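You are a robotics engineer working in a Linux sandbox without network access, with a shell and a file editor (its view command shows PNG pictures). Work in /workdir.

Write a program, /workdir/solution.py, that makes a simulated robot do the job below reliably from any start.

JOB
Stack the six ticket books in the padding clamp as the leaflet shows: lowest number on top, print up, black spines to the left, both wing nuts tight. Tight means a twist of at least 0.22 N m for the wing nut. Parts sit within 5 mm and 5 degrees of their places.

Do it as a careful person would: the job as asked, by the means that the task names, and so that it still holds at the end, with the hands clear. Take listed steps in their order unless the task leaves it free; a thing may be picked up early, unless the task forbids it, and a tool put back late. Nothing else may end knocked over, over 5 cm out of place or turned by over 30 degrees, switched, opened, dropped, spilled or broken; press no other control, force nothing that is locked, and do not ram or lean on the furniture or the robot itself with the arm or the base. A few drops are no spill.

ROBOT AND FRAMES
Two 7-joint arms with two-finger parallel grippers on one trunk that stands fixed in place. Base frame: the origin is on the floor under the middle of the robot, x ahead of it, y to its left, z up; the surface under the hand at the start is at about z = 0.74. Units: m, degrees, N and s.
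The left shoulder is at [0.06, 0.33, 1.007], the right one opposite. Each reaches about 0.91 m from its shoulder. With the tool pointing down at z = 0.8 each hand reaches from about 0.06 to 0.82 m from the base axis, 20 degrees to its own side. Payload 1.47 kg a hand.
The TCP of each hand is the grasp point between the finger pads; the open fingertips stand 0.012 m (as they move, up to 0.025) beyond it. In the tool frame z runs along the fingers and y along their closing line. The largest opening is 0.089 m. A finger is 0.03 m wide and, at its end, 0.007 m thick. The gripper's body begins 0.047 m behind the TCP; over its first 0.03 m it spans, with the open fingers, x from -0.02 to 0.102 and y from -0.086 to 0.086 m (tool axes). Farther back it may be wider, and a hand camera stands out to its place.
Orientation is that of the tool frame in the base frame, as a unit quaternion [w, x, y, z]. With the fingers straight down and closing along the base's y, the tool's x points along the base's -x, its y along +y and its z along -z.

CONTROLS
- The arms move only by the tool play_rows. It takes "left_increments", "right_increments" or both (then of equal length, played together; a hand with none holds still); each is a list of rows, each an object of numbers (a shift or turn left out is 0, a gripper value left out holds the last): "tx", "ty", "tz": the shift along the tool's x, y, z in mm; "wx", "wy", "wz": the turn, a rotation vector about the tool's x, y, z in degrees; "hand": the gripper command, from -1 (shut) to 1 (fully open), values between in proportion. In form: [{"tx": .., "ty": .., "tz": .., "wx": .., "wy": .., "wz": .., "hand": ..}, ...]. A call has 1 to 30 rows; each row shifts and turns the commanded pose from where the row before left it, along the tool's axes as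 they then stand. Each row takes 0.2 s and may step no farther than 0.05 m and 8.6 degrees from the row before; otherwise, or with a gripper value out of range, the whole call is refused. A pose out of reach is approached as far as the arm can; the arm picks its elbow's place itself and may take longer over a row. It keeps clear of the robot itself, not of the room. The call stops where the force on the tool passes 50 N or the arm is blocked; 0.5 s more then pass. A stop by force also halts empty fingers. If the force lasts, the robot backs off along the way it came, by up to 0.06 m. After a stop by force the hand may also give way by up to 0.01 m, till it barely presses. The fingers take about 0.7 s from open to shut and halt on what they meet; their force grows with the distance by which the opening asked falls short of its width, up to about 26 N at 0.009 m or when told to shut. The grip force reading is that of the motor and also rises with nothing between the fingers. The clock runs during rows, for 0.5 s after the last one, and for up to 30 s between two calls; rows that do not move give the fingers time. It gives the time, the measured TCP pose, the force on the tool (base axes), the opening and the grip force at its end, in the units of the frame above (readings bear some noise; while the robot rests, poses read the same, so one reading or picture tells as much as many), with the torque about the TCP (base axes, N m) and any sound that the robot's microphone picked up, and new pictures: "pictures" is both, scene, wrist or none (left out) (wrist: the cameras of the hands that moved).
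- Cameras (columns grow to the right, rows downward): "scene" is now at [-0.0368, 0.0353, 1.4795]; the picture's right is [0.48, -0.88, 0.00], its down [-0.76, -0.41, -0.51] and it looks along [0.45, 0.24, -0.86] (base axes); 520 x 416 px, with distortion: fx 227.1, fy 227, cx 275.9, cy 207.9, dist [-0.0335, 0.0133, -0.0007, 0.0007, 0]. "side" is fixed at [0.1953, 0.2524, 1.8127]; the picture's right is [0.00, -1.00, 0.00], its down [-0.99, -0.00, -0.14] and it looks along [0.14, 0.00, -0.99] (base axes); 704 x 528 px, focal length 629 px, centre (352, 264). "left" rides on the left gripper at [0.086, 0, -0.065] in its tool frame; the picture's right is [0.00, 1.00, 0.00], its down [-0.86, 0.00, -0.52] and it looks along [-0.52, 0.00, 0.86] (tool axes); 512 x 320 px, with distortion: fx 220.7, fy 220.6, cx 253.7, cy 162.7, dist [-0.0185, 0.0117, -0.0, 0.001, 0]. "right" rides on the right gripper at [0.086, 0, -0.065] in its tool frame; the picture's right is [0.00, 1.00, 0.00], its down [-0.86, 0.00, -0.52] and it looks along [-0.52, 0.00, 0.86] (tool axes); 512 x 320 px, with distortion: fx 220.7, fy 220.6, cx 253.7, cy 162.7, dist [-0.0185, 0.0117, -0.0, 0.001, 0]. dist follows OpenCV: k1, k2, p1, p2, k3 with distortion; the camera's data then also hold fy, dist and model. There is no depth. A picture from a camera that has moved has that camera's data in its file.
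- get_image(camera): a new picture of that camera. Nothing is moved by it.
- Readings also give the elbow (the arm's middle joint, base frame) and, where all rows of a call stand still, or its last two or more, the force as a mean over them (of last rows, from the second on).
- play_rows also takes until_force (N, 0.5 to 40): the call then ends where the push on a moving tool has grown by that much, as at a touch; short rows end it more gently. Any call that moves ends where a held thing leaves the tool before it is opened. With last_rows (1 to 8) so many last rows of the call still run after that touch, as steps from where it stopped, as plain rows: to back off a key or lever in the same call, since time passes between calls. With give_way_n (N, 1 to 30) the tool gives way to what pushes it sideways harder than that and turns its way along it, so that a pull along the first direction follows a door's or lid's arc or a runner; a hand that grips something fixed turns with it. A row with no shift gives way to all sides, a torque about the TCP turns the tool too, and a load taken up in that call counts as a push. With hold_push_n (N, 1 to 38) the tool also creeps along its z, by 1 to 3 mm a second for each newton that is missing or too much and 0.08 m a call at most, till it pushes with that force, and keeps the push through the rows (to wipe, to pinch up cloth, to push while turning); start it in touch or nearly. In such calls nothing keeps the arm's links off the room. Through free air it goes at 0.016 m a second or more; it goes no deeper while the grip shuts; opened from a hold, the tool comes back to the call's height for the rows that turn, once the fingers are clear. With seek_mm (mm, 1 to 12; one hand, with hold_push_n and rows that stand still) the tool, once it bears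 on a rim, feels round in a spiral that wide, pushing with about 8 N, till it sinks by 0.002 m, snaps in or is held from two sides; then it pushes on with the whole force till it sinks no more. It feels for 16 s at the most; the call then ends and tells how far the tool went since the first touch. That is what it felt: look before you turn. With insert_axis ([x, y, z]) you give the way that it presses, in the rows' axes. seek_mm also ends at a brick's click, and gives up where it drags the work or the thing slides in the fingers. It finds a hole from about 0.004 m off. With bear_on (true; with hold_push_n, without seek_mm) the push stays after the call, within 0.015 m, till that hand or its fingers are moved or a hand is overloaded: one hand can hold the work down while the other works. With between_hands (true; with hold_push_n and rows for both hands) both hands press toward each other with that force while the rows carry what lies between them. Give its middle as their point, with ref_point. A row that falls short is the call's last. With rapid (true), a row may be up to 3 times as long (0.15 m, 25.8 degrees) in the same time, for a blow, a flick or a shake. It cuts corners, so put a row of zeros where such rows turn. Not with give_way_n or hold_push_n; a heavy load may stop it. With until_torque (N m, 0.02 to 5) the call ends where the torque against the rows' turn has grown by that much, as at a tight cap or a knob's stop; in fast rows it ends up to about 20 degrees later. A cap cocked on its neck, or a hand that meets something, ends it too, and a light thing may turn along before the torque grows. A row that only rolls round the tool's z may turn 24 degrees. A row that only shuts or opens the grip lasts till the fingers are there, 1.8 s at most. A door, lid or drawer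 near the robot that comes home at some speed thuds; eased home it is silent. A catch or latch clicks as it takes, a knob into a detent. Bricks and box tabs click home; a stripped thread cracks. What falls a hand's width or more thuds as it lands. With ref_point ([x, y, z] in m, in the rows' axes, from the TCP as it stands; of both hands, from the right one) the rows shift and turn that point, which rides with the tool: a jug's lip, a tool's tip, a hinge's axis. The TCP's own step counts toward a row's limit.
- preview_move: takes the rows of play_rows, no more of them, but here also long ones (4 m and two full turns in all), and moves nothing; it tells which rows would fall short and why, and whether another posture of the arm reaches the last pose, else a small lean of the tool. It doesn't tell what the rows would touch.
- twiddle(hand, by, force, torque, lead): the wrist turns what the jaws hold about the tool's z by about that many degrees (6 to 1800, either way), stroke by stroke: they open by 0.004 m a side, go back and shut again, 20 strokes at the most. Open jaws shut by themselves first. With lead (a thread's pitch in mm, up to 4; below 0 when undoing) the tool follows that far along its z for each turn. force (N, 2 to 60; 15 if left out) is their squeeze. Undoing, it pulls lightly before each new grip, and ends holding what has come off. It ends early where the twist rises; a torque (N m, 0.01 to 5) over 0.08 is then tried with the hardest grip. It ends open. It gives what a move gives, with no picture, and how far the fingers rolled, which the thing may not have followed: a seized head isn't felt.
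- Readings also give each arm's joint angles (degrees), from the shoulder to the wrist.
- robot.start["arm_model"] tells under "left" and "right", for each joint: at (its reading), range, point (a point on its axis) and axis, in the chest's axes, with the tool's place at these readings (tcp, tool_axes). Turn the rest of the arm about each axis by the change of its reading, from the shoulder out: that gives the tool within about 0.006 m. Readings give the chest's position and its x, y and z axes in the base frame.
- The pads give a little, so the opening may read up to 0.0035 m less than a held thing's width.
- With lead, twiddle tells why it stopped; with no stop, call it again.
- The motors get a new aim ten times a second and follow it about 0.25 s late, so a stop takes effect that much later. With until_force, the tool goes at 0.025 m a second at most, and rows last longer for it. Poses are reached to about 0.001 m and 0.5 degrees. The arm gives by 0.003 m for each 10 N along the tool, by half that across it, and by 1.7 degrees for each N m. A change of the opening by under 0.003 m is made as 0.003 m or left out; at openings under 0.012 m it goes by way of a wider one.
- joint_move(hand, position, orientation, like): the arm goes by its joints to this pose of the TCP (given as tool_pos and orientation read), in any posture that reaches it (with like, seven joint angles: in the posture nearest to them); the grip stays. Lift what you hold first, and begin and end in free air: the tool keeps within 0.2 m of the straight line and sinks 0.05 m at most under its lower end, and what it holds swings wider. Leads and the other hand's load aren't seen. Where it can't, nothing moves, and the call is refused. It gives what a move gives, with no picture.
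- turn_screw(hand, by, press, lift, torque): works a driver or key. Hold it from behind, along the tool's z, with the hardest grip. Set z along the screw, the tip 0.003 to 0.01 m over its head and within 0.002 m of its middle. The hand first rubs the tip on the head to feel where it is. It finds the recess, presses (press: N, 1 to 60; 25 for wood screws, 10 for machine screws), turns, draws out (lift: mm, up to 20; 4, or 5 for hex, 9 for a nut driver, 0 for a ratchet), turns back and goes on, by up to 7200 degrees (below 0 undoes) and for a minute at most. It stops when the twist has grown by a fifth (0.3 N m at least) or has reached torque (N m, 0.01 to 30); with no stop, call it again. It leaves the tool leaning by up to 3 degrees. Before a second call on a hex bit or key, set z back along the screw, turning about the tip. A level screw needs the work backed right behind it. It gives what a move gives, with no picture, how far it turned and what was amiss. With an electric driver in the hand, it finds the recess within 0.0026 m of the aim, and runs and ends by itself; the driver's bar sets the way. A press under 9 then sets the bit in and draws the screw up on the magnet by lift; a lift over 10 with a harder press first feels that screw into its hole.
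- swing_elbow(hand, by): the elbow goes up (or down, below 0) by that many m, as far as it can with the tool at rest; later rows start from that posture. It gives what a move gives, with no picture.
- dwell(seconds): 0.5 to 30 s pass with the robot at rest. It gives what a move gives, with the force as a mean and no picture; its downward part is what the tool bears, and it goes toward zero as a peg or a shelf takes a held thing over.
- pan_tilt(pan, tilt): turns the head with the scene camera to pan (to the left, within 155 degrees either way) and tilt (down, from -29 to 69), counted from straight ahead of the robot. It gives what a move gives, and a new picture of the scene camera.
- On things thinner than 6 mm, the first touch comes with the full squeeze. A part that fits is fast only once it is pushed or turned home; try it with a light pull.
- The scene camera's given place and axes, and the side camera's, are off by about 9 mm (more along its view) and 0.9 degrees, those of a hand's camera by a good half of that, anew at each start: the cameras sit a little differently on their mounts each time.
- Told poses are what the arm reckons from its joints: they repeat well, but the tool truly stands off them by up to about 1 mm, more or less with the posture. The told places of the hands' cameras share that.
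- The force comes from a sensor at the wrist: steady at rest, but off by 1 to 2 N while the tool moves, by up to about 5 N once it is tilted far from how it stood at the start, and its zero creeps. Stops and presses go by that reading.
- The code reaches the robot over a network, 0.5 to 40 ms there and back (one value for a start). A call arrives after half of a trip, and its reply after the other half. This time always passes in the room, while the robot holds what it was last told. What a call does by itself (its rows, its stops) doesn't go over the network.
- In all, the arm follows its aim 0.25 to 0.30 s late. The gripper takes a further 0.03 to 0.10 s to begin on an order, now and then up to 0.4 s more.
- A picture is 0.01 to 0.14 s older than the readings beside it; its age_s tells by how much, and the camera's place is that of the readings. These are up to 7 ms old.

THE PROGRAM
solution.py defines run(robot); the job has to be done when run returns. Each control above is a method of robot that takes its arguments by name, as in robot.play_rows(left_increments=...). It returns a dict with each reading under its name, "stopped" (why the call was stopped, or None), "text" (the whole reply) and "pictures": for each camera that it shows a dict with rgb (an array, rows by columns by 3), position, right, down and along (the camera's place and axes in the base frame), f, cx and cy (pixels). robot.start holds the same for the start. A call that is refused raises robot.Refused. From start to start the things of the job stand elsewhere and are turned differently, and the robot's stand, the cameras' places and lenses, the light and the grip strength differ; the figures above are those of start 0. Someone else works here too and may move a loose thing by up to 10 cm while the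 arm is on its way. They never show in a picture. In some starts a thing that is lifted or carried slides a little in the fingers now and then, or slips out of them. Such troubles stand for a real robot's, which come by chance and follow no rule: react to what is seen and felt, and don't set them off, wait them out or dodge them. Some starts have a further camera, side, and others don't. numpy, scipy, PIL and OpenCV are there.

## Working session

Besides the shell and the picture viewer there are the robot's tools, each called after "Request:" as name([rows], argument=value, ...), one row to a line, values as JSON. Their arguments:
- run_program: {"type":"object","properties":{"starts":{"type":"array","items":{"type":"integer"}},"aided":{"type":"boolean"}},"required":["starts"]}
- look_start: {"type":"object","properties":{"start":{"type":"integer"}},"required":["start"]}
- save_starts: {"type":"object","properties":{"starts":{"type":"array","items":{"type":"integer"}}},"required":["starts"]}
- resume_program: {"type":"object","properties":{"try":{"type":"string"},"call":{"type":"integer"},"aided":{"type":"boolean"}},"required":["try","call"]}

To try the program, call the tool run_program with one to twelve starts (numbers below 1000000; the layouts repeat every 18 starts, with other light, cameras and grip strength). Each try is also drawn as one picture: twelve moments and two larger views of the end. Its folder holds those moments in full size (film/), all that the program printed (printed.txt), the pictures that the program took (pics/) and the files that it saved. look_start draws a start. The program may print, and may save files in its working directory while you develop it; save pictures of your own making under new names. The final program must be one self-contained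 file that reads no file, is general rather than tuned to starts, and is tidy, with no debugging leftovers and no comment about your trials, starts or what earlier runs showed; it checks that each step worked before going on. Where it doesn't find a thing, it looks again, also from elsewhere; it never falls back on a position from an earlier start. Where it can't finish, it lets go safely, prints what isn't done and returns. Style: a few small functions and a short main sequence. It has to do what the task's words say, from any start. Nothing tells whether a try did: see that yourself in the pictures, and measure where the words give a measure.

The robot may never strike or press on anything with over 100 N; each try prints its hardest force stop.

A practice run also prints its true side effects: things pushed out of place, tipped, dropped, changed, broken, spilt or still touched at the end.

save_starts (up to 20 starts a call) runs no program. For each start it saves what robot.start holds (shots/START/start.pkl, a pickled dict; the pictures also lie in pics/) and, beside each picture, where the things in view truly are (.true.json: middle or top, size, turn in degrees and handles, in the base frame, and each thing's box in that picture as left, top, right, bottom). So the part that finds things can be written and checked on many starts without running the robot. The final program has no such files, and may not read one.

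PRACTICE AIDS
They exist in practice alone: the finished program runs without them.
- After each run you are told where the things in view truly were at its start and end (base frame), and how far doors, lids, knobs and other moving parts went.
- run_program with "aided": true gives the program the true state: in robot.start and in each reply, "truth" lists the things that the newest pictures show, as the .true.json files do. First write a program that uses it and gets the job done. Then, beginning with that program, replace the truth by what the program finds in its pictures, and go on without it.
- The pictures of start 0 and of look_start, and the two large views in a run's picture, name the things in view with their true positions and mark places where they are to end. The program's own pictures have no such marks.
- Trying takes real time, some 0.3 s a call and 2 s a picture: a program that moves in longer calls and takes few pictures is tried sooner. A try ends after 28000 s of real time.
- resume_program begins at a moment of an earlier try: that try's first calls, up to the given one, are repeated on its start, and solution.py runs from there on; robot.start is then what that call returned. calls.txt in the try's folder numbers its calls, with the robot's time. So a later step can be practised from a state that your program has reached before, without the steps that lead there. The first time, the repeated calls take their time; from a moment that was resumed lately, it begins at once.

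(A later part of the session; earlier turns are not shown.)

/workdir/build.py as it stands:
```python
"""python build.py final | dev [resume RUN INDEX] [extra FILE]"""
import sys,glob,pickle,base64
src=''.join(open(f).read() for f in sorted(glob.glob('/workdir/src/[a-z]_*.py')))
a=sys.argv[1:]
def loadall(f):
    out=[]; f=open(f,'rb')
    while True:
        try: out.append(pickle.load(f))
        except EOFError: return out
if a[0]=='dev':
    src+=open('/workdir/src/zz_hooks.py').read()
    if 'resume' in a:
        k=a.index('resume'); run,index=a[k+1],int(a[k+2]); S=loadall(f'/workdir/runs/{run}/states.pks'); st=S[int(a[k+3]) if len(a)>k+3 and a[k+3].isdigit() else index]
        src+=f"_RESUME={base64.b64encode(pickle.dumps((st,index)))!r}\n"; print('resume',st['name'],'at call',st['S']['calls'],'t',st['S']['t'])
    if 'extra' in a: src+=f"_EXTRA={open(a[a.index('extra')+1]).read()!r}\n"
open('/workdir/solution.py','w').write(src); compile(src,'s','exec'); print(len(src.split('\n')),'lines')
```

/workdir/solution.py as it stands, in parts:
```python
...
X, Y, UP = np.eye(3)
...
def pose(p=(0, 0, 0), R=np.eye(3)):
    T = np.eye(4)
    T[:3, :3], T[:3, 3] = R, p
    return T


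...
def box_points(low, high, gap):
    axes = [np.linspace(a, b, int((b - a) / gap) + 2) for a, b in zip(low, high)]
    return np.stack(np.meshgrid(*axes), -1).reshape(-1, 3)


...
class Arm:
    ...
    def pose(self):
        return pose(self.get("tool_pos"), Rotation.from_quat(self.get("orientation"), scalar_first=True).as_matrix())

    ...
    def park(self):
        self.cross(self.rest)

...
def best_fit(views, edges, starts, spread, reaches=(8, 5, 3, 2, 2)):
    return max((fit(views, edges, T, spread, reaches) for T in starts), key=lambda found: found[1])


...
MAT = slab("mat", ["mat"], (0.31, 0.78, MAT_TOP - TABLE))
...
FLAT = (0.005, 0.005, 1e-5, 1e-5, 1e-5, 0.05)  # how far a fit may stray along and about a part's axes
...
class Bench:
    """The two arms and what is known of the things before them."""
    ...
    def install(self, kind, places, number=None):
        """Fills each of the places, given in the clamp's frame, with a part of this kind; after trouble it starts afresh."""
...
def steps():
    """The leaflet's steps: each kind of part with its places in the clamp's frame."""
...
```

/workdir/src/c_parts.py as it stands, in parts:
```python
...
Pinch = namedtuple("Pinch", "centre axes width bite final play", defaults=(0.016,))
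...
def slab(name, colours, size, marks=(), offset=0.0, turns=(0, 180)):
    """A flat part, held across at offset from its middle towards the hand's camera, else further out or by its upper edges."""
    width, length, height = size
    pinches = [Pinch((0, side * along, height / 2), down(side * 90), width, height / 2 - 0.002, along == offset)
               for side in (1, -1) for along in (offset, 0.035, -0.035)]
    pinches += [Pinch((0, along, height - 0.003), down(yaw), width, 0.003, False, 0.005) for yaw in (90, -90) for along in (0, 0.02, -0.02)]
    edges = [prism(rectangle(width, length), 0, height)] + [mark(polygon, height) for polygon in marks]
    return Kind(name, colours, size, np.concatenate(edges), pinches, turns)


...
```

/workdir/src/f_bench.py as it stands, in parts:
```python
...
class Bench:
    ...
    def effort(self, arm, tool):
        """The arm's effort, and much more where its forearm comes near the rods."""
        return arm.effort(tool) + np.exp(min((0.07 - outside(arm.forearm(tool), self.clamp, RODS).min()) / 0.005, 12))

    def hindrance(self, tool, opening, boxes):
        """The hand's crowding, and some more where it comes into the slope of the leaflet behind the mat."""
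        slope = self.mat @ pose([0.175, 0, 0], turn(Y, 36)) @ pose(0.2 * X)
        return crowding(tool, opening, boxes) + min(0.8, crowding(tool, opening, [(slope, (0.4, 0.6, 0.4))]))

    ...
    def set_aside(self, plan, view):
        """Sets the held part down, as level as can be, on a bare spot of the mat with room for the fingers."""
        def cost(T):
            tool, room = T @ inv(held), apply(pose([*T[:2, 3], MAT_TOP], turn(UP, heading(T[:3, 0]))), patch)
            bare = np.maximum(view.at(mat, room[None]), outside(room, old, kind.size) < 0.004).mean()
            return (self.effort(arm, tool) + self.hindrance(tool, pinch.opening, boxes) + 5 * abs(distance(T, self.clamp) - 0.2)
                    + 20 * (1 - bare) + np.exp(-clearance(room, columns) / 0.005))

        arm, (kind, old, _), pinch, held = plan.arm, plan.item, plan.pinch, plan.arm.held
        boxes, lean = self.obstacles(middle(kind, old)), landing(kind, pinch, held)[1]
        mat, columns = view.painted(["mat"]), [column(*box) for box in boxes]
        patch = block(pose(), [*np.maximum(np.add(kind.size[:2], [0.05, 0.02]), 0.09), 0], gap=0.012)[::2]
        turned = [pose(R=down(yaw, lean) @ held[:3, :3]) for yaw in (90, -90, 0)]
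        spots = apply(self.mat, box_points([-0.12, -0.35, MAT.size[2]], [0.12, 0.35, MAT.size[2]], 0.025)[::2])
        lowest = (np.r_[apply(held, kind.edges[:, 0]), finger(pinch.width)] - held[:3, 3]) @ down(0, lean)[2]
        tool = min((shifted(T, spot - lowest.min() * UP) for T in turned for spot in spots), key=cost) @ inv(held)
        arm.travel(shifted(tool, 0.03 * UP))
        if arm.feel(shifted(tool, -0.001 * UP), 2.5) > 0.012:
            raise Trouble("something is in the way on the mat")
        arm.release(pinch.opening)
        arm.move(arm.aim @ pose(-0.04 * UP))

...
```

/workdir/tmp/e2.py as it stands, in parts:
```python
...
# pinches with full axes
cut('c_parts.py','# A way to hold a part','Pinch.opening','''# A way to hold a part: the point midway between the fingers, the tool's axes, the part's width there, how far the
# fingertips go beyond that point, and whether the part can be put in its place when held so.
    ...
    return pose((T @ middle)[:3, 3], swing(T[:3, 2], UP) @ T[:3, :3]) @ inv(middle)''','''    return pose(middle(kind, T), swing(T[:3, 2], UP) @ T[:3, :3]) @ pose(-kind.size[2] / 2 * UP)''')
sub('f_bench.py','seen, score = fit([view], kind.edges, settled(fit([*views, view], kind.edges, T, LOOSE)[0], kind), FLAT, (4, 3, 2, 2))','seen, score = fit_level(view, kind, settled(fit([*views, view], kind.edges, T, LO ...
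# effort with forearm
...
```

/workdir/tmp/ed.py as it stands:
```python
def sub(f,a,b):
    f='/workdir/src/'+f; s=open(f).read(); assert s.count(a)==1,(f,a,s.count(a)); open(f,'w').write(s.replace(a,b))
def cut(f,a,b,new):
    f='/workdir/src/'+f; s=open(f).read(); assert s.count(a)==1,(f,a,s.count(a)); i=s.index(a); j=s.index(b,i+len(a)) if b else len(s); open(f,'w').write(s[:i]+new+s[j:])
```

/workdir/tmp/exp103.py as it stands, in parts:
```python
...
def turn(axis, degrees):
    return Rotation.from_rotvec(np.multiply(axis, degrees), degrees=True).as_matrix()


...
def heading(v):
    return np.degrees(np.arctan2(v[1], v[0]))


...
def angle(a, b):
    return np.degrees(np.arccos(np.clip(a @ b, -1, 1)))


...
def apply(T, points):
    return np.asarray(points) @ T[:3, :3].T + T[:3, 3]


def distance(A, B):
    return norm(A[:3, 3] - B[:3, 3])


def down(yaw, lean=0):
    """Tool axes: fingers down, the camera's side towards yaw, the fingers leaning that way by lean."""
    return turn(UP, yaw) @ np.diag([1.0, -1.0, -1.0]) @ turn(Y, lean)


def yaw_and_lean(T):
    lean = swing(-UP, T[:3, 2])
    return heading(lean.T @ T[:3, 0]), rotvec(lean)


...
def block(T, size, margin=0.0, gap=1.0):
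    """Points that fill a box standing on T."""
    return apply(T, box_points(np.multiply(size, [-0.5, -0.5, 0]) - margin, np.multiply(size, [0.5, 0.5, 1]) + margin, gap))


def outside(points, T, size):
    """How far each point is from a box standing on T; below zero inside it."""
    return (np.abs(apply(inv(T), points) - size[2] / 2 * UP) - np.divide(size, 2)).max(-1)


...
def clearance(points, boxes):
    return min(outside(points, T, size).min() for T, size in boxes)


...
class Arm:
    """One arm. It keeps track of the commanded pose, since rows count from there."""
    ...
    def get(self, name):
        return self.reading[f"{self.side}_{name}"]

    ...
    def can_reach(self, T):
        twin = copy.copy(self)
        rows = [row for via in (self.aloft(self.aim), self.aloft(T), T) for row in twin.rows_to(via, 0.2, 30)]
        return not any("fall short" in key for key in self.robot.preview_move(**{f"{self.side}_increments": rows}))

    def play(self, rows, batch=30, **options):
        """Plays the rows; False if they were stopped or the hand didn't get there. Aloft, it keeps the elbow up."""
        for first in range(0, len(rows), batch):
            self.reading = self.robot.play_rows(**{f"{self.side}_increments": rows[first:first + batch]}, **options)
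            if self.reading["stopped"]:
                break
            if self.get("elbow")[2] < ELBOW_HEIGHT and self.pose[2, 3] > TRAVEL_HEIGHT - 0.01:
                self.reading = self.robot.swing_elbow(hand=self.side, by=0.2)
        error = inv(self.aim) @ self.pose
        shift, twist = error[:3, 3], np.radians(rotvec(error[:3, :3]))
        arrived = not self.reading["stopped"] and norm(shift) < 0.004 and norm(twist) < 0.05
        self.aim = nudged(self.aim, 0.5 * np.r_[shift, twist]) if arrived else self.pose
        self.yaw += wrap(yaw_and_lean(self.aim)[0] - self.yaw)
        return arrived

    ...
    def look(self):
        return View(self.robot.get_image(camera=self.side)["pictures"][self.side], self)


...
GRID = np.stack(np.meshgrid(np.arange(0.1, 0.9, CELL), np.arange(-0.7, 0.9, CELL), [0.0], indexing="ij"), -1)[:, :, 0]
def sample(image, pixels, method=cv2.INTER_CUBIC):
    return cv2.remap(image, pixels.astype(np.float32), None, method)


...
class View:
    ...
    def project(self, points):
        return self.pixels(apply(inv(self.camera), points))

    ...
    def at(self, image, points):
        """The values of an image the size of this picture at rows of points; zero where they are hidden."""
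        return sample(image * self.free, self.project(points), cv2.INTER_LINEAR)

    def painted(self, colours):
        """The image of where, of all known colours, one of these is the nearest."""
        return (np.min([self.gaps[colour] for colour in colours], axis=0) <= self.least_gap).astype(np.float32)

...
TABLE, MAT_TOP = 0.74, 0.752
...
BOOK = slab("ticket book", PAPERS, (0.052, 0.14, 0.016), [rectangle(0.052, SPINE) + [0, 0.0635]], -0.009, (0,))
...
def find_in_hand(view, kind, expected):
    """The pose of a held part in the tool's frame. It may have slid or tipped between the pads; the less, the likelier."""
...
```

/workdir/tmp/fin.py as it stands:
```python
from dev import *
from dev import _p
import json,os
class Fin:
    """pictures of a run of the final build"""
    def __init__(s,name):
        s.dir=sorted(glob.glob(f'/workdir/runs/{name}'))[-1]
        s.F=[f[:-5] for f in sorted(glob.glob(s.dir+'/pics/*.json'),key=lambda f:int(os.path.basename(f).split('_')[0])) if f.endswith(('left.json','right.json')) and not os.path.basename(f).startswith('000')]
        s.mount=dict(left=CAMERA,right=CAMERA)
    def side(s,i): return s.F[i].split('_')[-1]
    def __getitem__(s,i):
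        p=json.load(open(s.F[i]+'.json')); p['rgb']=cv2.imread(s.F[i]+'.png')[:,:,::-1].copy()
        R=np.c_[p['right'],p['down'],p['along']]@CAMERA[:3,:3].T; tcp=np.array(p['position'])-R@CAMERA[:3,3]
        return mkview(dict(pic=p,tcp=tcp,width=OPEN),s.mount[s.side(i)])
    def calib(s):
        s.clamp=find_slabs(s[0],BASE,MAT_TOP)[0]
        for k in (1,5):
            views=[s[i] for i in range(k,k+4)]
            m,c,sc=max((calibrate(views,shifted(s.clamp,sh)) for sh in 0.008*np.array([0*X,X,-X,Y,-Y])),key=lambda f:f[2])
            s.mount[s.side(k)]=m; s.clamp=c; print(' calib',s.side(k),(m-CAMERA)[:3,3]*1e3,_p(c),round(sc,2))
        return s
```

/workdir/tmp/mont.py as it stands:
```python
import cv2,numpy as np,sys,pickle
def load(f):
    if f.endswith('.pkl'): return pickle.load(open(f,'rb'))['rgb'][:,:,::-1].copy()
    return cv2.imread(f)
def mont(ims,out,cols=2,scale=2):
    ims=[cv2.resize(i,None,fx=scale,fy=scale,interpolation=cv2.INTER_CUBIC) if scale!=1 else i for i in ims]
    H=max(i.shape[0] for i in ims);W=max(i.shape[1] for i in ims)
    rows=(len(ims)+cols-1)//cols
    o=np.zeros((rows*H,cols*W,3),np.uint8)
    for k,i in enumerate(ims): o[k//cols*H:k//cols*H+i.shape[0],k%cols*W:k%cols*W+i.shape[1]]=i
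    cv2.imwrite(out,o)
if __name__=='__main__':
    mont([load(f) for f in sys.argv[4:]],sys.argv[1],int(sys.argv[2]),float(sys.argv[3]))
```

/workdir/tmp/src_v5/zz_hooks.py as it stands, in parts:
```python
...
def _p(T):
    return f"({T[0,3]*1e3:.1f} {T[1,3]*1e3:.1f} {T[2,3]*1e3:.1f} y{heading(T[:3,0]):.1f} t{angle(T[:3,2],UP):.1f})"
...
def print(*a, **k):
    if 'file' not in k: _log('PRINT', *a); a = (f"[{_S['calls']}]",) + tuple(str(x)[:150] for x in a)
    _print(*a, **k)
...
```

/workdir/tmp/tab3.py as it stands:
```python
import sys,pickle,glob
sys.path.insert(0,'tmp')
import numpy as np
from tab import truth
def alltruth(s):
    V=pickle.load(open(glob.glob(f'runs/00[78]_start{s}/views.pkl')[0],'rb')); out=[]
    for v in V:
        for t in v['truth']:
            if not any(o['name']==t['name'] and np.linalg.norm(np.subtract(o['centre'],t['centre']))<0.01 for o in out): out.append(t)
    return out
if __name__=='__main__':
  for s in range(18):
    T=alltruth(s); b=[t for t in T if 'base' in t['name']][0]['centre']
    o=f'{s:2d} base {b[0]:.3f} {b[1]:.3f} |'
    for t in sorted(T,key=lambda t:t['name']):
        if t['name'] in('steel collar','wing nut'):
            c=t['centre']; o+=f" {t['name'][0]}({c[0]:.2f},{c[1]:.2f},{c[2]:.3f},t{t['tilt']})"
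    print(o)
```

```bash
cd /workdir && cat > tmp/mkres.py <<'EOF'
"""python tmp/mkres.py RUN BODYFILE: final build + a run() that starts from a Bench calibrated from RUN's pictures"""
from fin import *
import sys,subprocess
F=Fin(sys.argv[1]).calib()
shifts = box_points([-0.09, -0.12, 0], [0.09, 0.12, 0], 0.021)[::2] - MAT.size[2] * UP
mat = best_fit([F[9]], MAT.edges, [F.clamp @ pose(s) for s in shifts], FLAT, (10, 6, 3, 2, 2))
print(_p(mat[0]),mat[1])
subprocess.run(['python','/workdir/build.py','final'])
open('/workdir/solution.py','a').write(f'''

def resumed(robot):
    r = robot.dwell(seconds=0.5)
    robot.start = dict(r, arm_model={{"left": {{"point": [[0.06, 0.33, 0]]}}, "right": {{"point": [[0.06, -0.33, 0]]}}}})
    bench = Bench(robot)
    bench.clamp, bench.mat = np.array({F.clamp.tolist()}), np.array({mat[0].tolist()})
    bench.arms[0].mount, bench.arms[1].mount = np.array({F.mount['left'].tolist()}), np.array({F.mount['right'].tolist()})
    return bench


_choose = Bench.choose
def choose(self, items, places, whim):
    plan = _choose(self, items, places, whim)
    print("plan", plan.item.kind.name, round(plan.cost, 2), plan.arm.side, plan.pinch.centre, plan.pinch.play, plan.goal is not None, plan.item.T[:3, 3].round(3))
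    return plan
Bench.choose = choose

'''+open(sys.argv[2]).read())
EOF
cat > tmp/b103.py <<'EOF'
def run(robot):
    bench = resumed(robot)
    for step in list(steps())[2:4]:
        bench.install(*step)
    bench.active.park()
EOF
python tmp/mkres.py 039_start103 tmp/b103.py
```

```text
 calib left [-7.35  0.73 11.28] (417.4 290.3 752.0 y0.0 t0.0) 0.75
 calib right [ 1.38  0.08 -6.37] (416.8 289.8 752.0 y-0.2 t0.0) 0.83Traceback (most recent call last):
  File "/workdir/tmp/mkres.py", line 7, in <module>
    print(_p(mat[0]),mat[1])
          ^^
NameError: name '_p' is not defined. Did you mean: 'np'?
```

```bash
cd /workdir && sed -i 's/^from fin import \*/from fin import *\nfrom dev import _p/' tmp/mkres.py && python tmp/mkres.py 039_start103 tmp/b103.py
```

```text
1260 lines
 calib left [-7.35  0.73 11.28] (417.4 290.3 752.0 y0.0 t0.0) 0.75
 calib right [ 1.38  0.08 -6.37] (416.8 289.8 752.0 y-0.2 t0.0) 0.83
(461.7 289.1 740.0 y-0.0 t0.0) 0.7178459800976548
```

Request:
resume_program(try="039_start103", call=170)

```text
start 103: the program ran to its end; ended at 585 s after 167 calls; force stops 0; side effects: none; picture: runs/042_start103/film.png
truly, at the start (base frame, m): corner guide middle [0.573, 0.097, 0.819], turned -90.0 degrees; corner guide middle [0.573, 0.027, 0.819], turned -90.0 degrees; orange ticket book middle [0.344, 0.53, 0.76], turned -90.0 degrees; blue ticket book middle [0.474, 0.075, 0.76], turned -9.0 degrees; green ticket book middle [0.501, 0.53, 0.76], turned -90.0 degrees; pink ticket book middle [0.422, 0.53, 0.76], turned -90.0 degrees; yellow ticket book middle [0.344, 0.05, 0.76], turned -90.0 degrees; white ticket book middle [0.58, 0.53, 0.76], turned -90.0 degrees; pressing board middle [0.579, -0.088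, 0.758], turned 165.0 degrees; pressing board middle [0.52, 0.29, 0.758], turned -90.0 degrees; top bar middle [0.581, 0.29, 0.758], turned -90.0 degrees; steel collar middle [0.615, 0.635, 0.756], turned -136.0 degrees; steel collar middle [0.329, -0.072, 0.756], turned 83.0 degrees; wing nut middle [0.414, 0.658, 0.763], turned -154.0 degrees; wing nut middle [0.423, -0.079, 0.763], turned 77.0 degrees; padding clamp base middle [0.417, 0.29, 0.839], turned -90.0 degrees
truly, at the end (base frame, m): corner guide middle [0.438, 0.225, 0.823], turned -90.0 degrees; corner guide middle [0.438, 0.355, 0.824], turned 1.0 degrees; orange ticket book middle [0.415, 0.289, 0.794], turned -91.0 degrees; blue ticket book middle [0.415, 0.29, 0.81], turned -92.0 degrees; green ticket book middle [0.501, 0.53, 0.76], turned -90.0 degrees; pink ticket book middle [0.423, 0.53, 0.76], turned -89.0 degrees; yellow ticket book middle [0.344, 0.05, 0.76], turned -90.0 degrees; white ticket book middle [0.58, 0.53, 0.76], turned -90.0 degrees; pressing board middle [0.416, 0.29, 0.78], turned -89.0 degrees; pressing board middle [0.52, 0.29, 0.758], turned -90.0 degrees; top bar middle [0.581, 0.29, 0.758], turned -90.0 degrees; steel collar middle [0.615, 0.635, 0.756], turned -136.0 degrees; steel collar middle [0.329, -0.072, 0.756], turned 83.0 degrees; wing nut middle [0.414, 0.658, 0.763], turned -154.0 degrees; wing nut middle [0.423, -0.08, 0.763], turned 77.0 degrees; padding clamp base middle [0.417, 0.29, 0.839], turned -90.0 degrees
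plan ticket book 2.55 left (0, 0.02, 0.013000000000000001) 0.005 False [0.355 0.496 0.751]
Trouble with the ticket book: something is in the way on the mat.
plan ticket book 2.43 left (0, 0, 0.013000000000000001) 0.005 False [0.354 0.495 0.752]
Trouble with the ticket book: something is in the way on the mat.
plan ticket book 2.33 left (0, -0.02, 0.013000000000000001) 0.005 False [0.353 0.495 0.752]
plan ticket book 0.09 left (0, -0.009, 0.008) 0.016 True [0.342 0.59  0.752]
Trouble with the ticket book: the left arm was stopped: stopped in row 5 (left hand): the held thing left the tool; the commanded pose is now the measured one.
plan ticket book 0.12 left (0, 0.009, 0.008) 0.016 True [0.346 0.594 0.752]
plan ticket book 0.05 left (0, 0.009, 0.008) 0.016 True [0.474 0.075 0.752]
```

```bash
cd /workdir && sed -n 168,260p runs/042_start103/calls.txt | tr '\n' ';' | sed 's/play_rows/P/g; s/get_image/IMG/g; s/preview_move/pre/g'; ls runs/042_start103/ runs/042_start103/film; cat tmp/t83.py
```

```text
168 279.6 s P;169 281.7 s P;170 283.0 s swing_elbow;171 284.0 s dwell;172 285.3 s P;173 287.7 s P;174 287.7 s IMG;175 292.6 s P;176 293.9 s swing_elbow;177 295.7 s P;178 295.7 s IMG;179 295.9 s pre;180 298.4 s P;181 300.9 s P;182 303.1 s P;183 303.1 s IMG;184 304.1 s P;185 308.1 s P;186 309.5 s P;187 314.0 s P;188 317.3 s P;189 318.6 s P;190 320.6 s P;191 321.3 s P;192 326.6 s P;193 330.5 s P;194 331.5 s P;195 333.2 s P;196 336.3 s P;197 338.4 s P;198 338.4 s IMG;199 343.2 s P;200 344.7 s swing_elbow;201 346.5 s P;202 346.5 s IMG;203 346.6 s pre;204 349.2 s P;205 350.5 s P;206 350.5 s IMG;207 351.6 s P;208 355.5 s P;209 356.9 s P;210 361.4 s P;211 364.1 s P;212 366.0 s P;213 368.0 s P;214 368.7 s P;215 373.9 s P;216 377.6 s P;217 378.5 s P;218 380.3 s P;219 383.2 s P;220 385.3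 s P;221 386.4 s swing_elbow;222 386.4 s IMG;223 391.1 s P;224 392.8 s P;225 392.9 s IMG;226 393.0 s pre;227 395.6 s P;228 396.9 s P;229 396.9 s IMG;230 397.9 s P;231 401.7 s P;232 403.1 s P;233 406.8 s P;234 409.3 s P;235 411.9 s P;236 412.8 s P;237 415.9 s P;238 416.9 s P;239 417.8 s P;240 420.3 s P;241 422.9 s P;242 424.0 s swing_elbow;243 424.8 s P;244 424.8 s IMG;245 429.5 s P;246 431.3 s P;247 431.3 s IMG;248 431.4 s pre;249 431.4 s pre;250 434.0 s P;251 436.5 s P;252 438.1 s P;253 438.1 s IMG;254 441.0 s P;255 443.6 s P;256 445.1 s swing_elbow;257 447.2 s P;258 447.2 s IMG;259 448.2 s P;260 452.0 s P;runs/042_start103/:
calls.txt
film
film.png
pics
printed.txt
solution.py

runs/042_start103/film:
00_282s.png
01_298s.png
02_336s.png
03_355s.png
04_378s.png
05_398s.png
06_444s.png
07_469s.png
08_494s.png
09_524s.png
10_583s.png
11_585s.png
from fin import *
from fin import _p
r=Fin(sys.argv[1]); a,b=int(sys.argv[2]),int(sys.argv[3]); ims=[]
for i in range(a,min(b,len(r.F))):
    im=cv2.resize(cv2.imread(r.F[i]+'.png'),(320,200)); cv2.putText(im,f'{i} {os.path.basename(r.F[i])}',(3,14),0,0.5,(0,255,255),1); ims.append(im)
ims+=[ims[0]*0]*(-len(ims)%5)
cv2.imwrite('tmp/a.png',np.vstack([np.hstack(ims[k:k+5]) for k in range(0,len(ims),5)])); print(len(r.F))
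```

View /workdir/runs/042_start103/film.png

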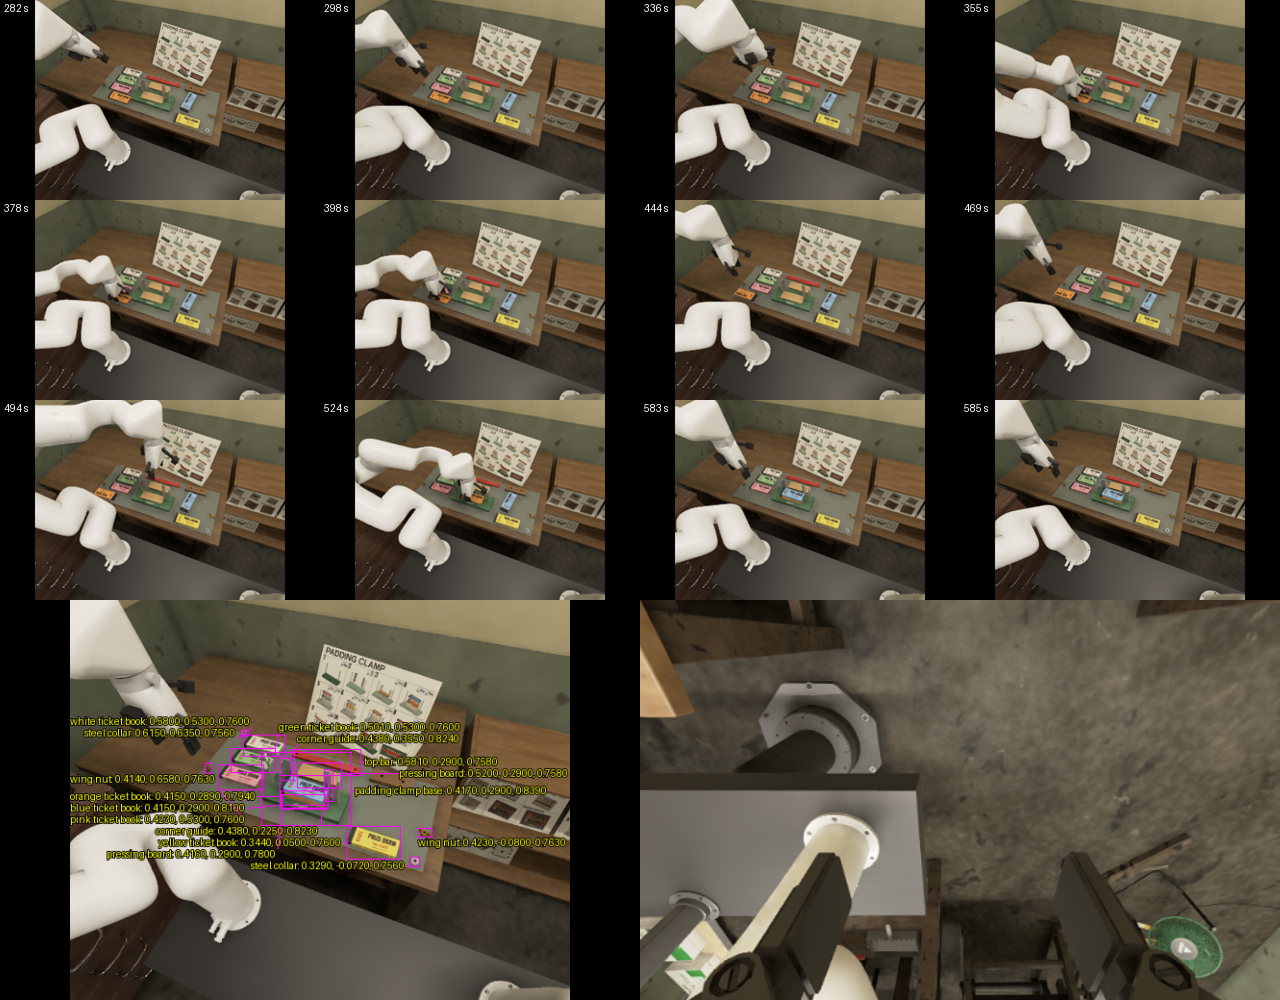

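```bash
cd /workdir && cat > tmp/b103.py <<'EOF'
_feel = Arm.feel
def feel(self, T, force=3, step=0.002):
    f0 = self.get("wrist_force")
    left = _feel(self, T, force, step)
    print("  feel", T[:3, 3].round(4), "yaw", round(yaw_and_lean(T)[0]), "left", round(left * 1000, 1), f0, self.get("wrist_force"), self.get("torque"), self.opening, self.reading["stopped"])
    if self.held is not None and left > 0.008:
        view = self.look()
        held, score = find_in_hand(view, BOOK, self.held)
        print("    in hand", ((held - self.held)[:3, 3] * 1000).round(1), round(angle(held[:3, 2], self.held[:3, 2]), 1), round(score, 2))
        self.robot.get_image(camera="scene")
    return left
Arm.feel = feel

def run(robot):
    bench = resumed(robot)
    for step in list(steps())[2:3]:
        bench.install(*step)
    bench.active.park()
EOF
python tmp/mkres.py 039_start103 tmp/b103.py
```

```text
1260 lines
 calib left [-7.35  0.73 11.28] (417.4 290.3 752.0 y0.0 t0.0) 0.75
 calib right [ 1.38  0.08 -6.37] (416.8 289.8 752.0 y-0.2 t0.0) 0.83
(461.7 289.1 740.0 y-0.0 t0.0) 0.7178459800976548
```

Request:
resume_program(try="039_start103", call=170)

```text
start 103: the program ran to its end; ended at 420 s after 77 calls; force stops 0; side effects: none; picture: runs/043_start103/film.png
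truly, at the start (base frame, m): corner guide middle [0.573, 0.097, 0.819], turned -90.0 degrees; corner guide middle [0.573, 0.027, 0.819], turned -90.0 degrees; orange ticket book middle [0.344, 0.53, 0.76], turned -90.0 degrees; blue ticket book middle [0.474, 0.075, 0.76], turned -9.0 degrees; green ticket book middle [0.501, 0.53, 0.76], turned -90.0 degrees; pink ticket book middle [0.422, 0.53, 0.76], turned -90.0 degrees; yellow ticket book middle [0.344, 0.05, 0.76], turned -90.0 degrees; white ticket book middle [0.58, 0.53, 0.76], turned -90.0 degrees; pressing board middle [0.579, -0.088, 0.758], turned 165.0 degrees; pressing board middle [0.52, 0.29, 0.758], turned -90.0 degrees; top bar middle [0.581, 0.29, 0.758], turned -90.0 degrees; steel collar middle [0.615, 0.635, 0.756], turned -136.0 degrees; steel collar middle [0.329, -0.072, 0.756], turned 83.0 degrees; wing nut middle [0.414, 0.658, 0.763], turned -154.0 degrees; wing nut middle [0.423, -0.079, 0.763], turned 77.0 degrees; padding clamp base middle [0.417, 0.29, 0.839], turned -90.0 degrees
truly, at the end (base frame, m): corner guide middle [0.438, 0.225, 0.823], turned -90.0 degrees; corner guide middle [0.438, 0.355, 0.823], turned 1.0 degrees; orange ticket book middle [0.415, 0.29, 0.794], turned -91.0 degrees; blue ticket book middle [0.474, 0.075, 0.76], turned -9.0 degrees; green ticket book middle [0.501, 0.53, 0.76], turned -90.0 degrees; pink ticket book middle [0.423, 0.53, 0.76], turned -89.0 degrees; yellow ticket book middle [0.344, 0.05, 0.76], turned -90.0 degrees; white ticket book middle [0.58, 0.53, 0.76], turned -90.0 degrees; pressing board middle [0.416, 0.29, 0.78], turned -89.0 degrees; pressing board middle [0.52, 0.29, 0.758], turned -90.0 degrees; top bar middle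 [0.581, 0.29, 0.758], turned -90.0 degrees; steel collar middle [0.615, 0.635, 0.756], turned -136.0 degrees; steel collar middle [0.329, -0.072, 0.756], turned 83.0 degrees; wing nut middle [0.414, 0.658, 0.763], turned -154.0 degrees; wing nut middle [0.423, -0.082, 0.763], turned 76.0 degrees; padding clamp base middle [0.417, 0.29, 0.839], turned -90.0 degrees
plan ticket book 2.32 left (0, 0.02, 0.013000000000000001) 0.005 False [0.355 0.497 0.752]
  feel [0.3549 0.5163 0.7834] yaw 90 left -0.3 [0.0, -0.2, -0.3] [0.2, -0.4, -0.3] [0.06, 0.02, 0.0] 0.0569 None
  feel [ 0.4814 -0.0358  0.7825] yaw 0 left 20.9 [-0.3, -0.2, -1.1] [0.1, -0.2, -0.5] [0.04, 0.03, 0.0] 0.052 stopped in row 8 (left hand): the force on the tool changed by as much as was asked; the commanded pose now lies on the row's line, as far along as the tool got
    in hand [ 0.1 -0.2  0.2] 0.0 0.9
Trouble with the ticket book: something is in the way on the mat.
  feel [0.3546 0.5165 0.7831] yaw 90 left 0.8 [0.1, -0.5, -1.3] [0.1, -0.5, -1.3] [0.11, 0.01, 0.01] 0.052 None
plan ticket book 2.46 left (0, 0, 0.013000000000000001) 0.005 False [0.356 0.498 0.752]
  feel [0.3562 0.498  0.7833] yaw -90 left -0.2 [0.0, -0.6, -0.6] [0.1, -0.4, -0.6] [0.07, 0.01, 0.01] 0.0569 None
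  feel [ 0.4604 -0.035   0.7824] yaw 0 left 0.8 [-0.2, -0.9, -1.8] [-0.4, -0.2, -0.6] [0.05, -0.05, 0.01] 0.052 stopped in row 17 (left hand): the force on the tool changed by as much as was asked; the commanded pose now lies on the row's line, as far along as the tool got
plan ticket book 0.03 left (0, 0.009, 0.008) 0.016 True [ 0.462 -0.035  0.752]
  feel [ 0.4535 -0.0354  0.7752] yaw 0 left -0.0 [0.3, -0.5, -0.6] [0.5, -0.3, -0.2] [0.06, 0.07, 0.0] 0.0599 None
  feel [0.4072 0.3    0.8075] yaw -90 left 1.6 [0.4, -0.2, -1.3] [0.1, -0.2, -0.5] [0.08, 0.03, 0.03] 0.052 stopped in row 30 (left hand): the force on the tool changed by as much as was asked; the commanded pose now lies on the row's line, as far along as the tool got
  feel [0.3451 0.2991 0.809 ] yaw -90 left -0.2 [0.4, -0.7, -0.8] [-0.3, -1.0, -0.4] [0.13, 0.01, -0.01] 0.0605 None
```

```bash
cd /workdir && grep -l "in the way on the mat" runs/*/printed.txt; ls runs/043_start103/pics | head -30; cat > tmp/t90.py <<'EOF'
from fin import *
from dev import _p
F=Fin('039_start103').calib()
G=Fin('043_start103'); G.mount=F.mount
print(len(G.F), G.F[:3])
v=G[0]
plan=v.at(v.painted(['mat']),GRID+MAT_TOP*UP)
rgb=sample(v.image,v.project(GRID+MAT_TOP*UP))
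im=np.vstack([rgb[:,:,::-1].clip(0,255),np.dstack([plan*255]*3)]).astype(np.uint8)
cv2.imwrite('tmp/a.png',cv2.resize(np.vstack([im[:267][::-1,::-1],im[267:][::-1,::-1]]),None,fx=2,fy=2))
EOF
python tmp/t90.py
```

```text
runs/042_start103/printed.txt
runs/043_start103/printed.txt
210_left.json
210_left.png
214_left.json
214_left.png
220_left.json
220_left.png
229_left.json
229_left.png
230_scene.json
230_scene.png
239_left.json
239_left.png
243_left.json
243_left.png
247_left.json
247_left.png
260_left.json
260_left.png
264_left.json
264_left.png
269_left.json
269_left.png
272_left.json
272_left.png
279_left.json
279_left.png
287_left.json
287_left.png
 calib left [-7.35  0.73 11.28] (417.4 290.3 752.0 y0.0 t0.0) 0.75
 calib right [ 1.38  0.08 -6.37] (416.8 289.8 752.0 y-0.2 t0.0) 0.83
13 ['/workdir/runs/043_start103/pics/210_left', '/workdir/runs/043_start103/pics/214_left', '/workdir/runs/043_start103/pics/220_left']
```

View /workdir/tmp/a.png

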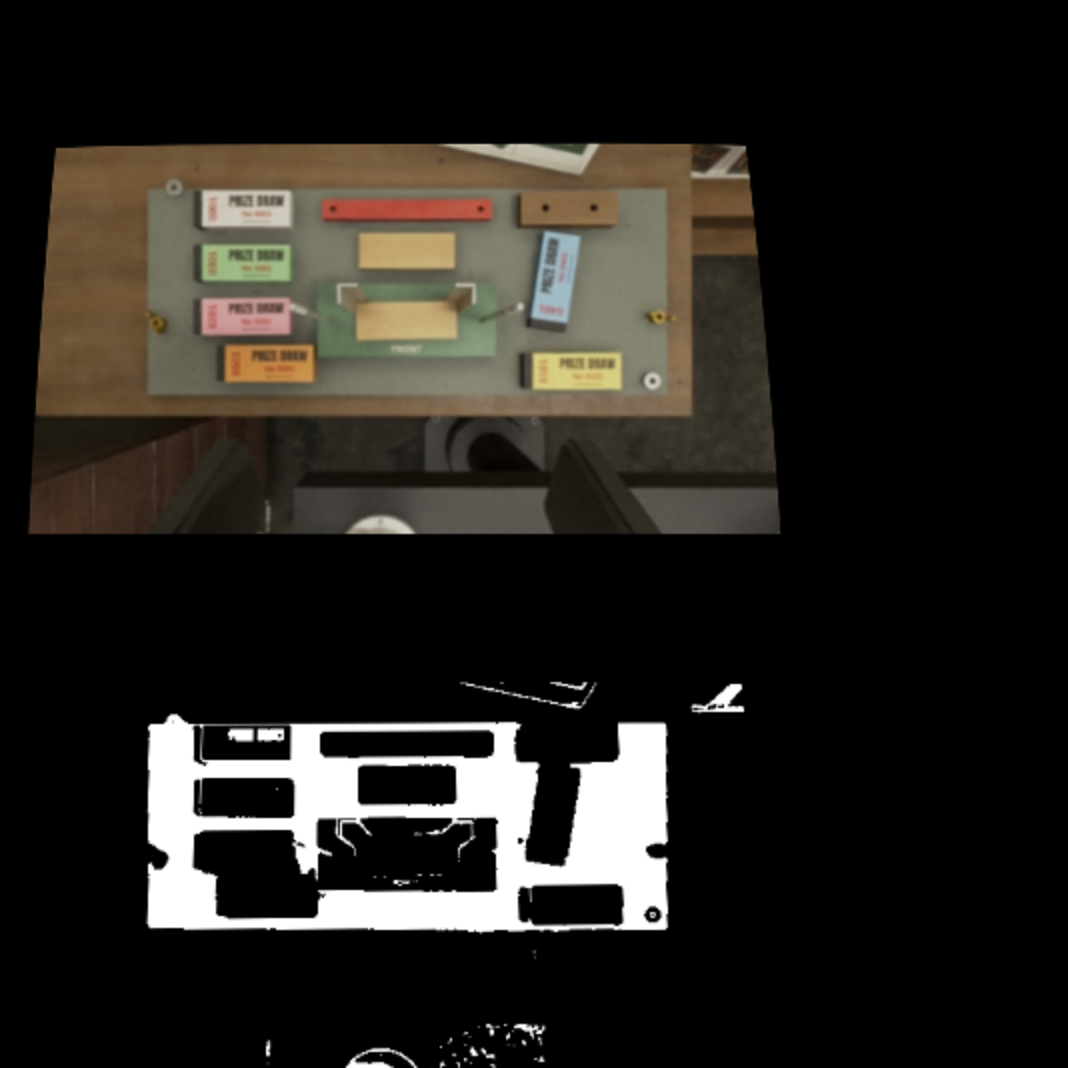

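```bash
cd /workdir/tmp && cat > e1.py <<'EOF'
from ed import *
cut('f_bench.py', '''        def cost(T):
            tool, room = T @ inv(held)''', '''        arm, (kind, old, _), pinch, held = plan.arm''', '''        def covered(points):
            return 1 - np.maximum(view.at(mat, points[None]), outside(points, old, kind.size) < 0.004).mean()

        def cost(T):
            tool, ground = T @ inv(held), pose([*T[:2, 3], MAT_TOP], turn(UP, heading(T[:3, 0])))
            room, under = apply(ground, patch), apply(ground, footprint)
            return (self.effort(arm, tool) + self.hindrance(tool, pinch.opening, boxes) + 5 * abs(distance(T, self.clamp) - 0.2)
                    + 20 * covered(room) + 200 * covered(under) + np.exp(-clearance(room, columns) / 0.005))

''')
sub('f_bench.py', '''        turned = [pose(R=down(yaw, lean) @ held''', '''        footprint = block(pose(), [*np.add(kind.size[:2], 0.014), 0], gap=0.006)[::2]
        turned = [pose(R=down(yaw, lean) @ held''')
sub('c_parts.py', '''    pinches += [Pinch((0, along, height - 0.003), down(yaw), width, 0.003, False, 0.005) for yaw in (90, -90) for along in (0, 0.02, -0.02)]
''', '''    pinches += [Pinch((0, along, height - 0.003), down(yaw), width, 0.003, False, 0.005)
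                for yaw in (90, -90) for along in (0, 0.02, -0.02)]
''')
EOF
python e1.py; cd ..; python tmp/mkres.py 039_start103 tmp/b103.py
```

```text
1265 lines
 calib left [-7.35  0.73 11.28] (417.4 290.3 752.0 y0.0 t0.0) 0.75
 calib right [ 1.38  0.08 -6.37] (416.8 289.8 752.0 y-0.2 t0.0) 0.83
(461.7 289.1 740.0 y-0.0 t0.0) 0.7178459800976548
```

Request:
resume_program(try="039_start103", call=170)

```text
start 103: the program ran to its end; ended at 425 s after 77 calls; force stops 0; side effects: none; picture: runs/044_start103/film.png
truly, at the start (base frame, m): corner guide middle [0.573, 0.097, 0.819], turned -90.0 degrees; corner guide middle [0.573, 0.027, 0.819], turned -90.0 degrees; orange ticket book middle [0.344, 0.53, 0.76], turned -90.0 degrees; blue ticket book middle [0.474, 0.075, 0.76], turned -9.0 degrees; green ticket book middle [0.501, 0.53, 0.76], turned -90.0 degrees; pink ticket book middle [0.422, 0.53, 0.76], turned -90.0 degrees; yellow ticket book middle [0.344, 0.05, 0.76], turned -90.0 degrees; white ticket book middle [0.58, 0.53, 0.76], turned -90.0 degrees; pressing board middle [0.579, -0.088, 0.758], turned 165.0 degrees; pressing board middle [0.52, 0.29, 0.758], turned -90.0 degrees; top bar middle [0.581, 0.29, 0.758], turned -90.0 degrees; steel collar middle [0.615, 0.635, 0.756], turned -136.0 degrees; steel collar middle [0.329, -0.072, 0.756], turned 83.0 degrees; wing nut middle [0.414, 0.658, 0.763], turned -154.0 degrees; wing nut middle [0.423, -0.079, 0.763], turned 77.0 degrees; padding clamp base middle [0.417, 0.29, 0.839], turned -90.0 degrees
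truly, at the end (base frame, m): corner guide middle [0.438, 0.225, 0.823], turned -90.0 degrees; corner guide middle [0.438, 0.355, 0.823], turned 1.0 degrees; orange ticket book middle [0.415, 0.29, 0.794], turned -91.0 degrees; blue ticket book middle [0.474, 0.075, 0.76], turned -9.0 degrees; green ticket book middle [0.501, 0.53, 0.76], turned -90.0 degrees; pink ticket book middle [0.423, 0.53, 0.76], turned -89.0 degrees; yellow ticket book middle [0.344, 0.05, 0.76], turned -90.0 degrees; white ticket book middle [0.58, 0.53, 0.76], turned -90.0 degrees; pressing board middle [0.416, 0.29, 0.78], turned -89.0 degrees; pressing board middle [0.52, 0.29, 0.758], turned -90.0 degrees; top bar middle [0.581, 0.29, 0.758], turned -90.0 degrees; steel collar middle [0.615, 0.635, 0.756], turned -136.0 degrees; steel collar middle [0.329, -0.072, 0.756], turned 83.0 degrees; wing nut middle [0.414, 0.658, 0.763], turned -154.0 degrees; wing nut middle [0.423, -0.082, 0.763], turned 78.0 degrees; padding clamp base middle [0.417, 0.29, 0.839], turned -90.0 degrees
plan ticket book 2.35 left (0, 0.02, 0.013000000000000001) 0.005 False [0.355 0.497 0.752]
  feel [0.355  0.5162 0.7834] yaw 90 left 0.1 [-0.2, -0.6, -0.1] [0.1, -0.4, -0.3] [0.06, 0.02, 0.01] 0.0569 None
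  feel [ 0.4809 -0.0361  0.7826] yaw 0 left 21.5 [-0.2, -0.6, -1.7] [0.2, -0.3, 0.2] [0.06, 0.05, -0.01] 0.052 stopped in row 6 (left hand): the force on the tool changed by as much as was asked; the commanded pose now lies on the row's line, as far along as the tool got
    in hand [-0.3  0.1  0.4] 0.2 0.91
Trouble with the ticket book: something is in the way on the mat.
  feel [0.3549 0.5161 0.7835] yaw 90 left 0.3 [0.4, -0.3, -1.8] [0.3, 0.2, -1.4] [0.0, 0.03, 0.0] 0.052 None
plan ticket book 2.57 left (0, 0, 0.013000000000000001) 0.005 False [0.356 0.496 0.751]
  feel [0.356  0.4961 0.7831] yaw -90 left -0.3 [0.1, -0.7, -0.6] [0.2, -0.4, -0.6] [0.06, 0.03, 0.01] 0.0569 None
  feel [ 0.4609 -0.0353  0.7826] yaw 0 left 0.6 [0.0, -0.4, -1.6] [0.7, -0.2, -0.6] [0.03, 0.0, 0.0] 0.052 stopped in row 17 (left hand): the force on the tool changed by as much as was asked; the commanded pose now lies on the row's line, as far along as the tool got
plan ticket book 0.03 left (0, 0.009, 0.008) 0.016 True [ 0.461 -0.035  0.752]
  feel [ 0.4524 -0.0353  0.7753] yaw 0 left -0.6 [0.6, -0.4, -1.1] [0.7, -0.7, -0.8] [0.11, 0.11, 0.01] 0.0599 None
  feel [0.4074 0.3004 0.8073] yaw -90 left 1.7 [0.3, -0.7, -1.7] [0.5, -1.1, -0.5] [0.18, 0.05, 0.0] 0.052 stopped in row 30 (left hand): the force on the tool changed by as much as was asked; the commanded pose now lies on the row's line, as far along as the tool got
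  feel [0.3454 0.2997 0.809 ] yaw -90 left 0.5 [0.6, -0.8, -0.7] [-0.1, -0.5, -0.5] [0.1, 0.03, 0.02] 0.0605 None
```

```bash
cd /workdir/tmp && cat > e1.py <<'EOF'
from ed import *
sub('f_bench.py', '''block(pose(), [*np.add(kind.size[:2], 0.014), 0], gap=0.006)[::2]''', '''block(pose(0.01 * UP), [*np.add(kind.size[:2], 0.02), 0], gap=0.006)[::2]''')
EOF
python e1.py; cd ..; python tmp/mkres.py 039_start103 tmp/b103.py
```

```text
1265 lines
 calib left [-7.35  0.73 11.28] (417.4 290.3 752.0 y0.0 t0.0) 0.75
 calib right [ 1.38  0.08 -6.37] (416.8 289.8 752.0 y-0.2 t0.0) 0.83
(461.7 289.1 740.0 y-0.0 t0.0) 0.7178459800976548
```

Request:
resume_program(try="039_start103", call=170)

```text
start 103: the program ran to its end; ended at 395 s after 65 calls; force stops 0; side effects: none; picture: runs/045_start103/film.png
truly, at the start (base frame, m): corner guide middle [0.573, 0.097, 0.819], turned -90.0 degrees; corner guide middle [0.573, 0.027, 0.819], turned -90.0 degrees; orange ticket book middle [0.344, 0.53, 0.76], turned -90.0 degrees; blue ticket book middle [0.474, 0.075, 0.76], turned -9.0 degrees; green ticket book middle [0.501, 0.53, 0.76], turned -90.0 degrees; pink ticket book middle [0.422, 0.53, 0.76], turned -90.0 degrees; yellow ticket book middle [0.344, 0.05, 0.76], turned -90.0 degrees; white ticket book middle [0.58, 0.53, 0.76], turned -90.0 degrees; pressing board middle [0.579, -0.088, 0.758], turned 165.0 degrees; pressing board middle [0.52, 0.29, 0.758], turned -90.0 degrees; top bar middle [0.581, 0.29, 0.758], turned -90.0 degrees; steel collar middle [0.615, 0.635, 0.756], turned -136.0 degrees; steel collar middle [0.329, -0.072, 0.756], turned 83.0 degrees; wing nut middle [0.414, 0.658, 0.763], turned -154.0 degrees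; wing nut middle [0.423, -0.079, 0.763], turned 77.0 degrees; padding clamp base middle [0.417, 0.29, 0.839], turned -90.0 degrees
truly, at the end (base frame, m): corner guide middle [0.438, 0.225, 0.823], turned -89.0 degrees; corner guide middle [0.438, 0.355, 0.823], turned 1.0 degrees; orange ticket book middle [0.416, 0.289, 0.794], turned -88.0 degrees; blue ticket book middle [0.474, 0.075, 0.76], turned -9.0 degrees; green ticket book middle [0.501, 0.53, 0.76], turned -90.0 degrees; pink ticket book middle [0.423, 0.53, 0.76], turned -89.0 degrees; yellow ticket book middle [0.344, 0.05, 0.76], turned -90.0 degrees; white ticket book middle [0.58, 0.53, 0.76], turned -90.0 degrees; pressing board middle [0.416, 0.291, 0.78], turned -89.0 degrees; pressing board middle [0.52, 0.29, 0.758], turned -90.0 degrees; top bar middle [0.581, 0.29, 0.758], turned -90.0 degrees; steel collar middle [0.615, 0.635, 0.756], turned -136.0 degrees; steel collar middle [0.329, -0.072, 0.756], turned 83.0 degrees; wing nut middle [0.414, 0.658, 0.763], turned -154.0 degrees; wing nut middle [0.423, -0.079, 0.763], turned 77.0 degrees; padding clamp base middle [0.417, 0.29, 0.839], turned -90.0 degrees
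plan ticket book 2.35 left (0, 0.02, 0.013000000000000001) 0.005 False [0.355 0.497 0.752]
  feel [0.355  0.5163 0.7834] yaw 90 left 0.2 [0.1, -0.6, -0.2] [0.1, -0.7, -0.3] [0.1, 0.01, 0.01] 0.0569 None
  feel [ 0.481  -0.0116  0.783 ] yaw 0 left 0.8 [-0.3, -0.4, -1.3] [0.3, -0.6, -1.4] [0.09, 0.01, 0.0] 0.052 None
plan ticket book 0.02 left (0, -0.009, 0.008) 0.016 True [ 0.462 -0.011  0.752]
  feel [ 0.4525 -0.0111  0.7753] yaw 0 left -0.1 [0.2, -0.7, -0.2] [0.5, -0.3, -0.5] [0.05, 0.07, 0.01] 0.0599 None
  feel [0.4078 0.2802 0.8075] yaw 90 left 11.7 [0.2, -0.7, -1.3] [0.3, -0.4, -1.7] [0.06, 0.05, 0.01] 0.052 stopped in row 28 (left hand): the force on the tool changed by as much as was asked; the commanded pose now lies on the row's line, as far along as the tool got
    in hand [-0.4  0.   5.8] 3.0 0.86
  feel [0.4078 0.2791 0.8129] yaw 90 left 10.1 [0.1, -0.6, -1.6] [0.4, -0.9, -1.7] [0.15, 0.07, 0.02] 0.052 stopped in row 28 (left hand): the force on the tool changed by as much as was asked; the commanded pose now lies on the row's line, as far along as the tool got
    in hand [-0.6  0.   5. ] 2.3 0.92
  feel [0.4078 0.2781 0.8174] yaw 90 left 1.5 [0.4, -0.4, -1.2] [0.3, -0.3, 0.1] [0.08, 0.04, 0.02] 0.052 stopped in row 30 (left hand): the force on the tool changed by as much as was asked; the commanded pose now lies on the row's line, as far along as the tool got
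  feel [0.3459 0.2773 0.809 ] yaw 90 left 0.0 [0.0, -1.0, -0.2] [-0.3, -0.8, -1.0] [0.15, 0.01, 0.02] 0.0605 None
```

```bash
cd /workdir && ls runs/045_start103/pics | grep png | tr '\n' ' '; sed -n 200,240p runs/045_start103/calls.txt | tr '\n' ';' | sed 's/play_rows/P/g; s/get_image/IMG/g; s/preview_move/pre/g'; cat > tmp/t91.py <<'EOF'
from fin import *
G=Fin('045_start103')
ims=[cv2.imread(f+'.png') for f in G.F[7:13]]
for im,f in zip(ims,G.F[7:13]): cv2.putText(im,os.path.basename(f),(3,14),0,0.5,(0,255,255),1)
ims+=[ims[0]*0]*(6-len(ims))
cv2.imwrite('tmp/a.png',np.vstack([np.hstack(ims[:3]),np.hstack(ims[3:])]))
EOF
python tmp/t91.py
```

```text
210_left.png 214_left.png 220_left.png 233_left.png 237_left.png 242_left.png 245_left.png 252_left.png 255_left.png 256_scene.png 258_left.png 261_left.png 262_scene.png 264_left.png 272_left.png 200 334.2 s pre;201 336.7 s P;202 338.8 s P;203 338.9 s IMG;204 341.7 s P;205 343.6 s P;206 343.7 s IMG;207 344.7 s P;208 348.4 s P;209 349.9 s P;210 352.4 s P;211 354.6 s P;212 354.6 s IMG;213 355.8 s P;214 362.0 s P;215 362.0 s IMG;216 362.1 s IMG;217 364.1 s P;218 364.1 s IMG;219 365.4 s P;220 371.6 s P;221 371.6 s IMG;222 371.7 s IMG;223 373.6 s P;224 373.7 s IMG;225 374.9 s P;226 381.6 s P;227 382.5 s P;228 384.9 s P;229 387.0 s P;230 387.9 s P;231 390.1 s P;232 390.1 s IMG;233 392.7 s P;234 394.1 s swing_elbow;235 395.4 s P;
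```

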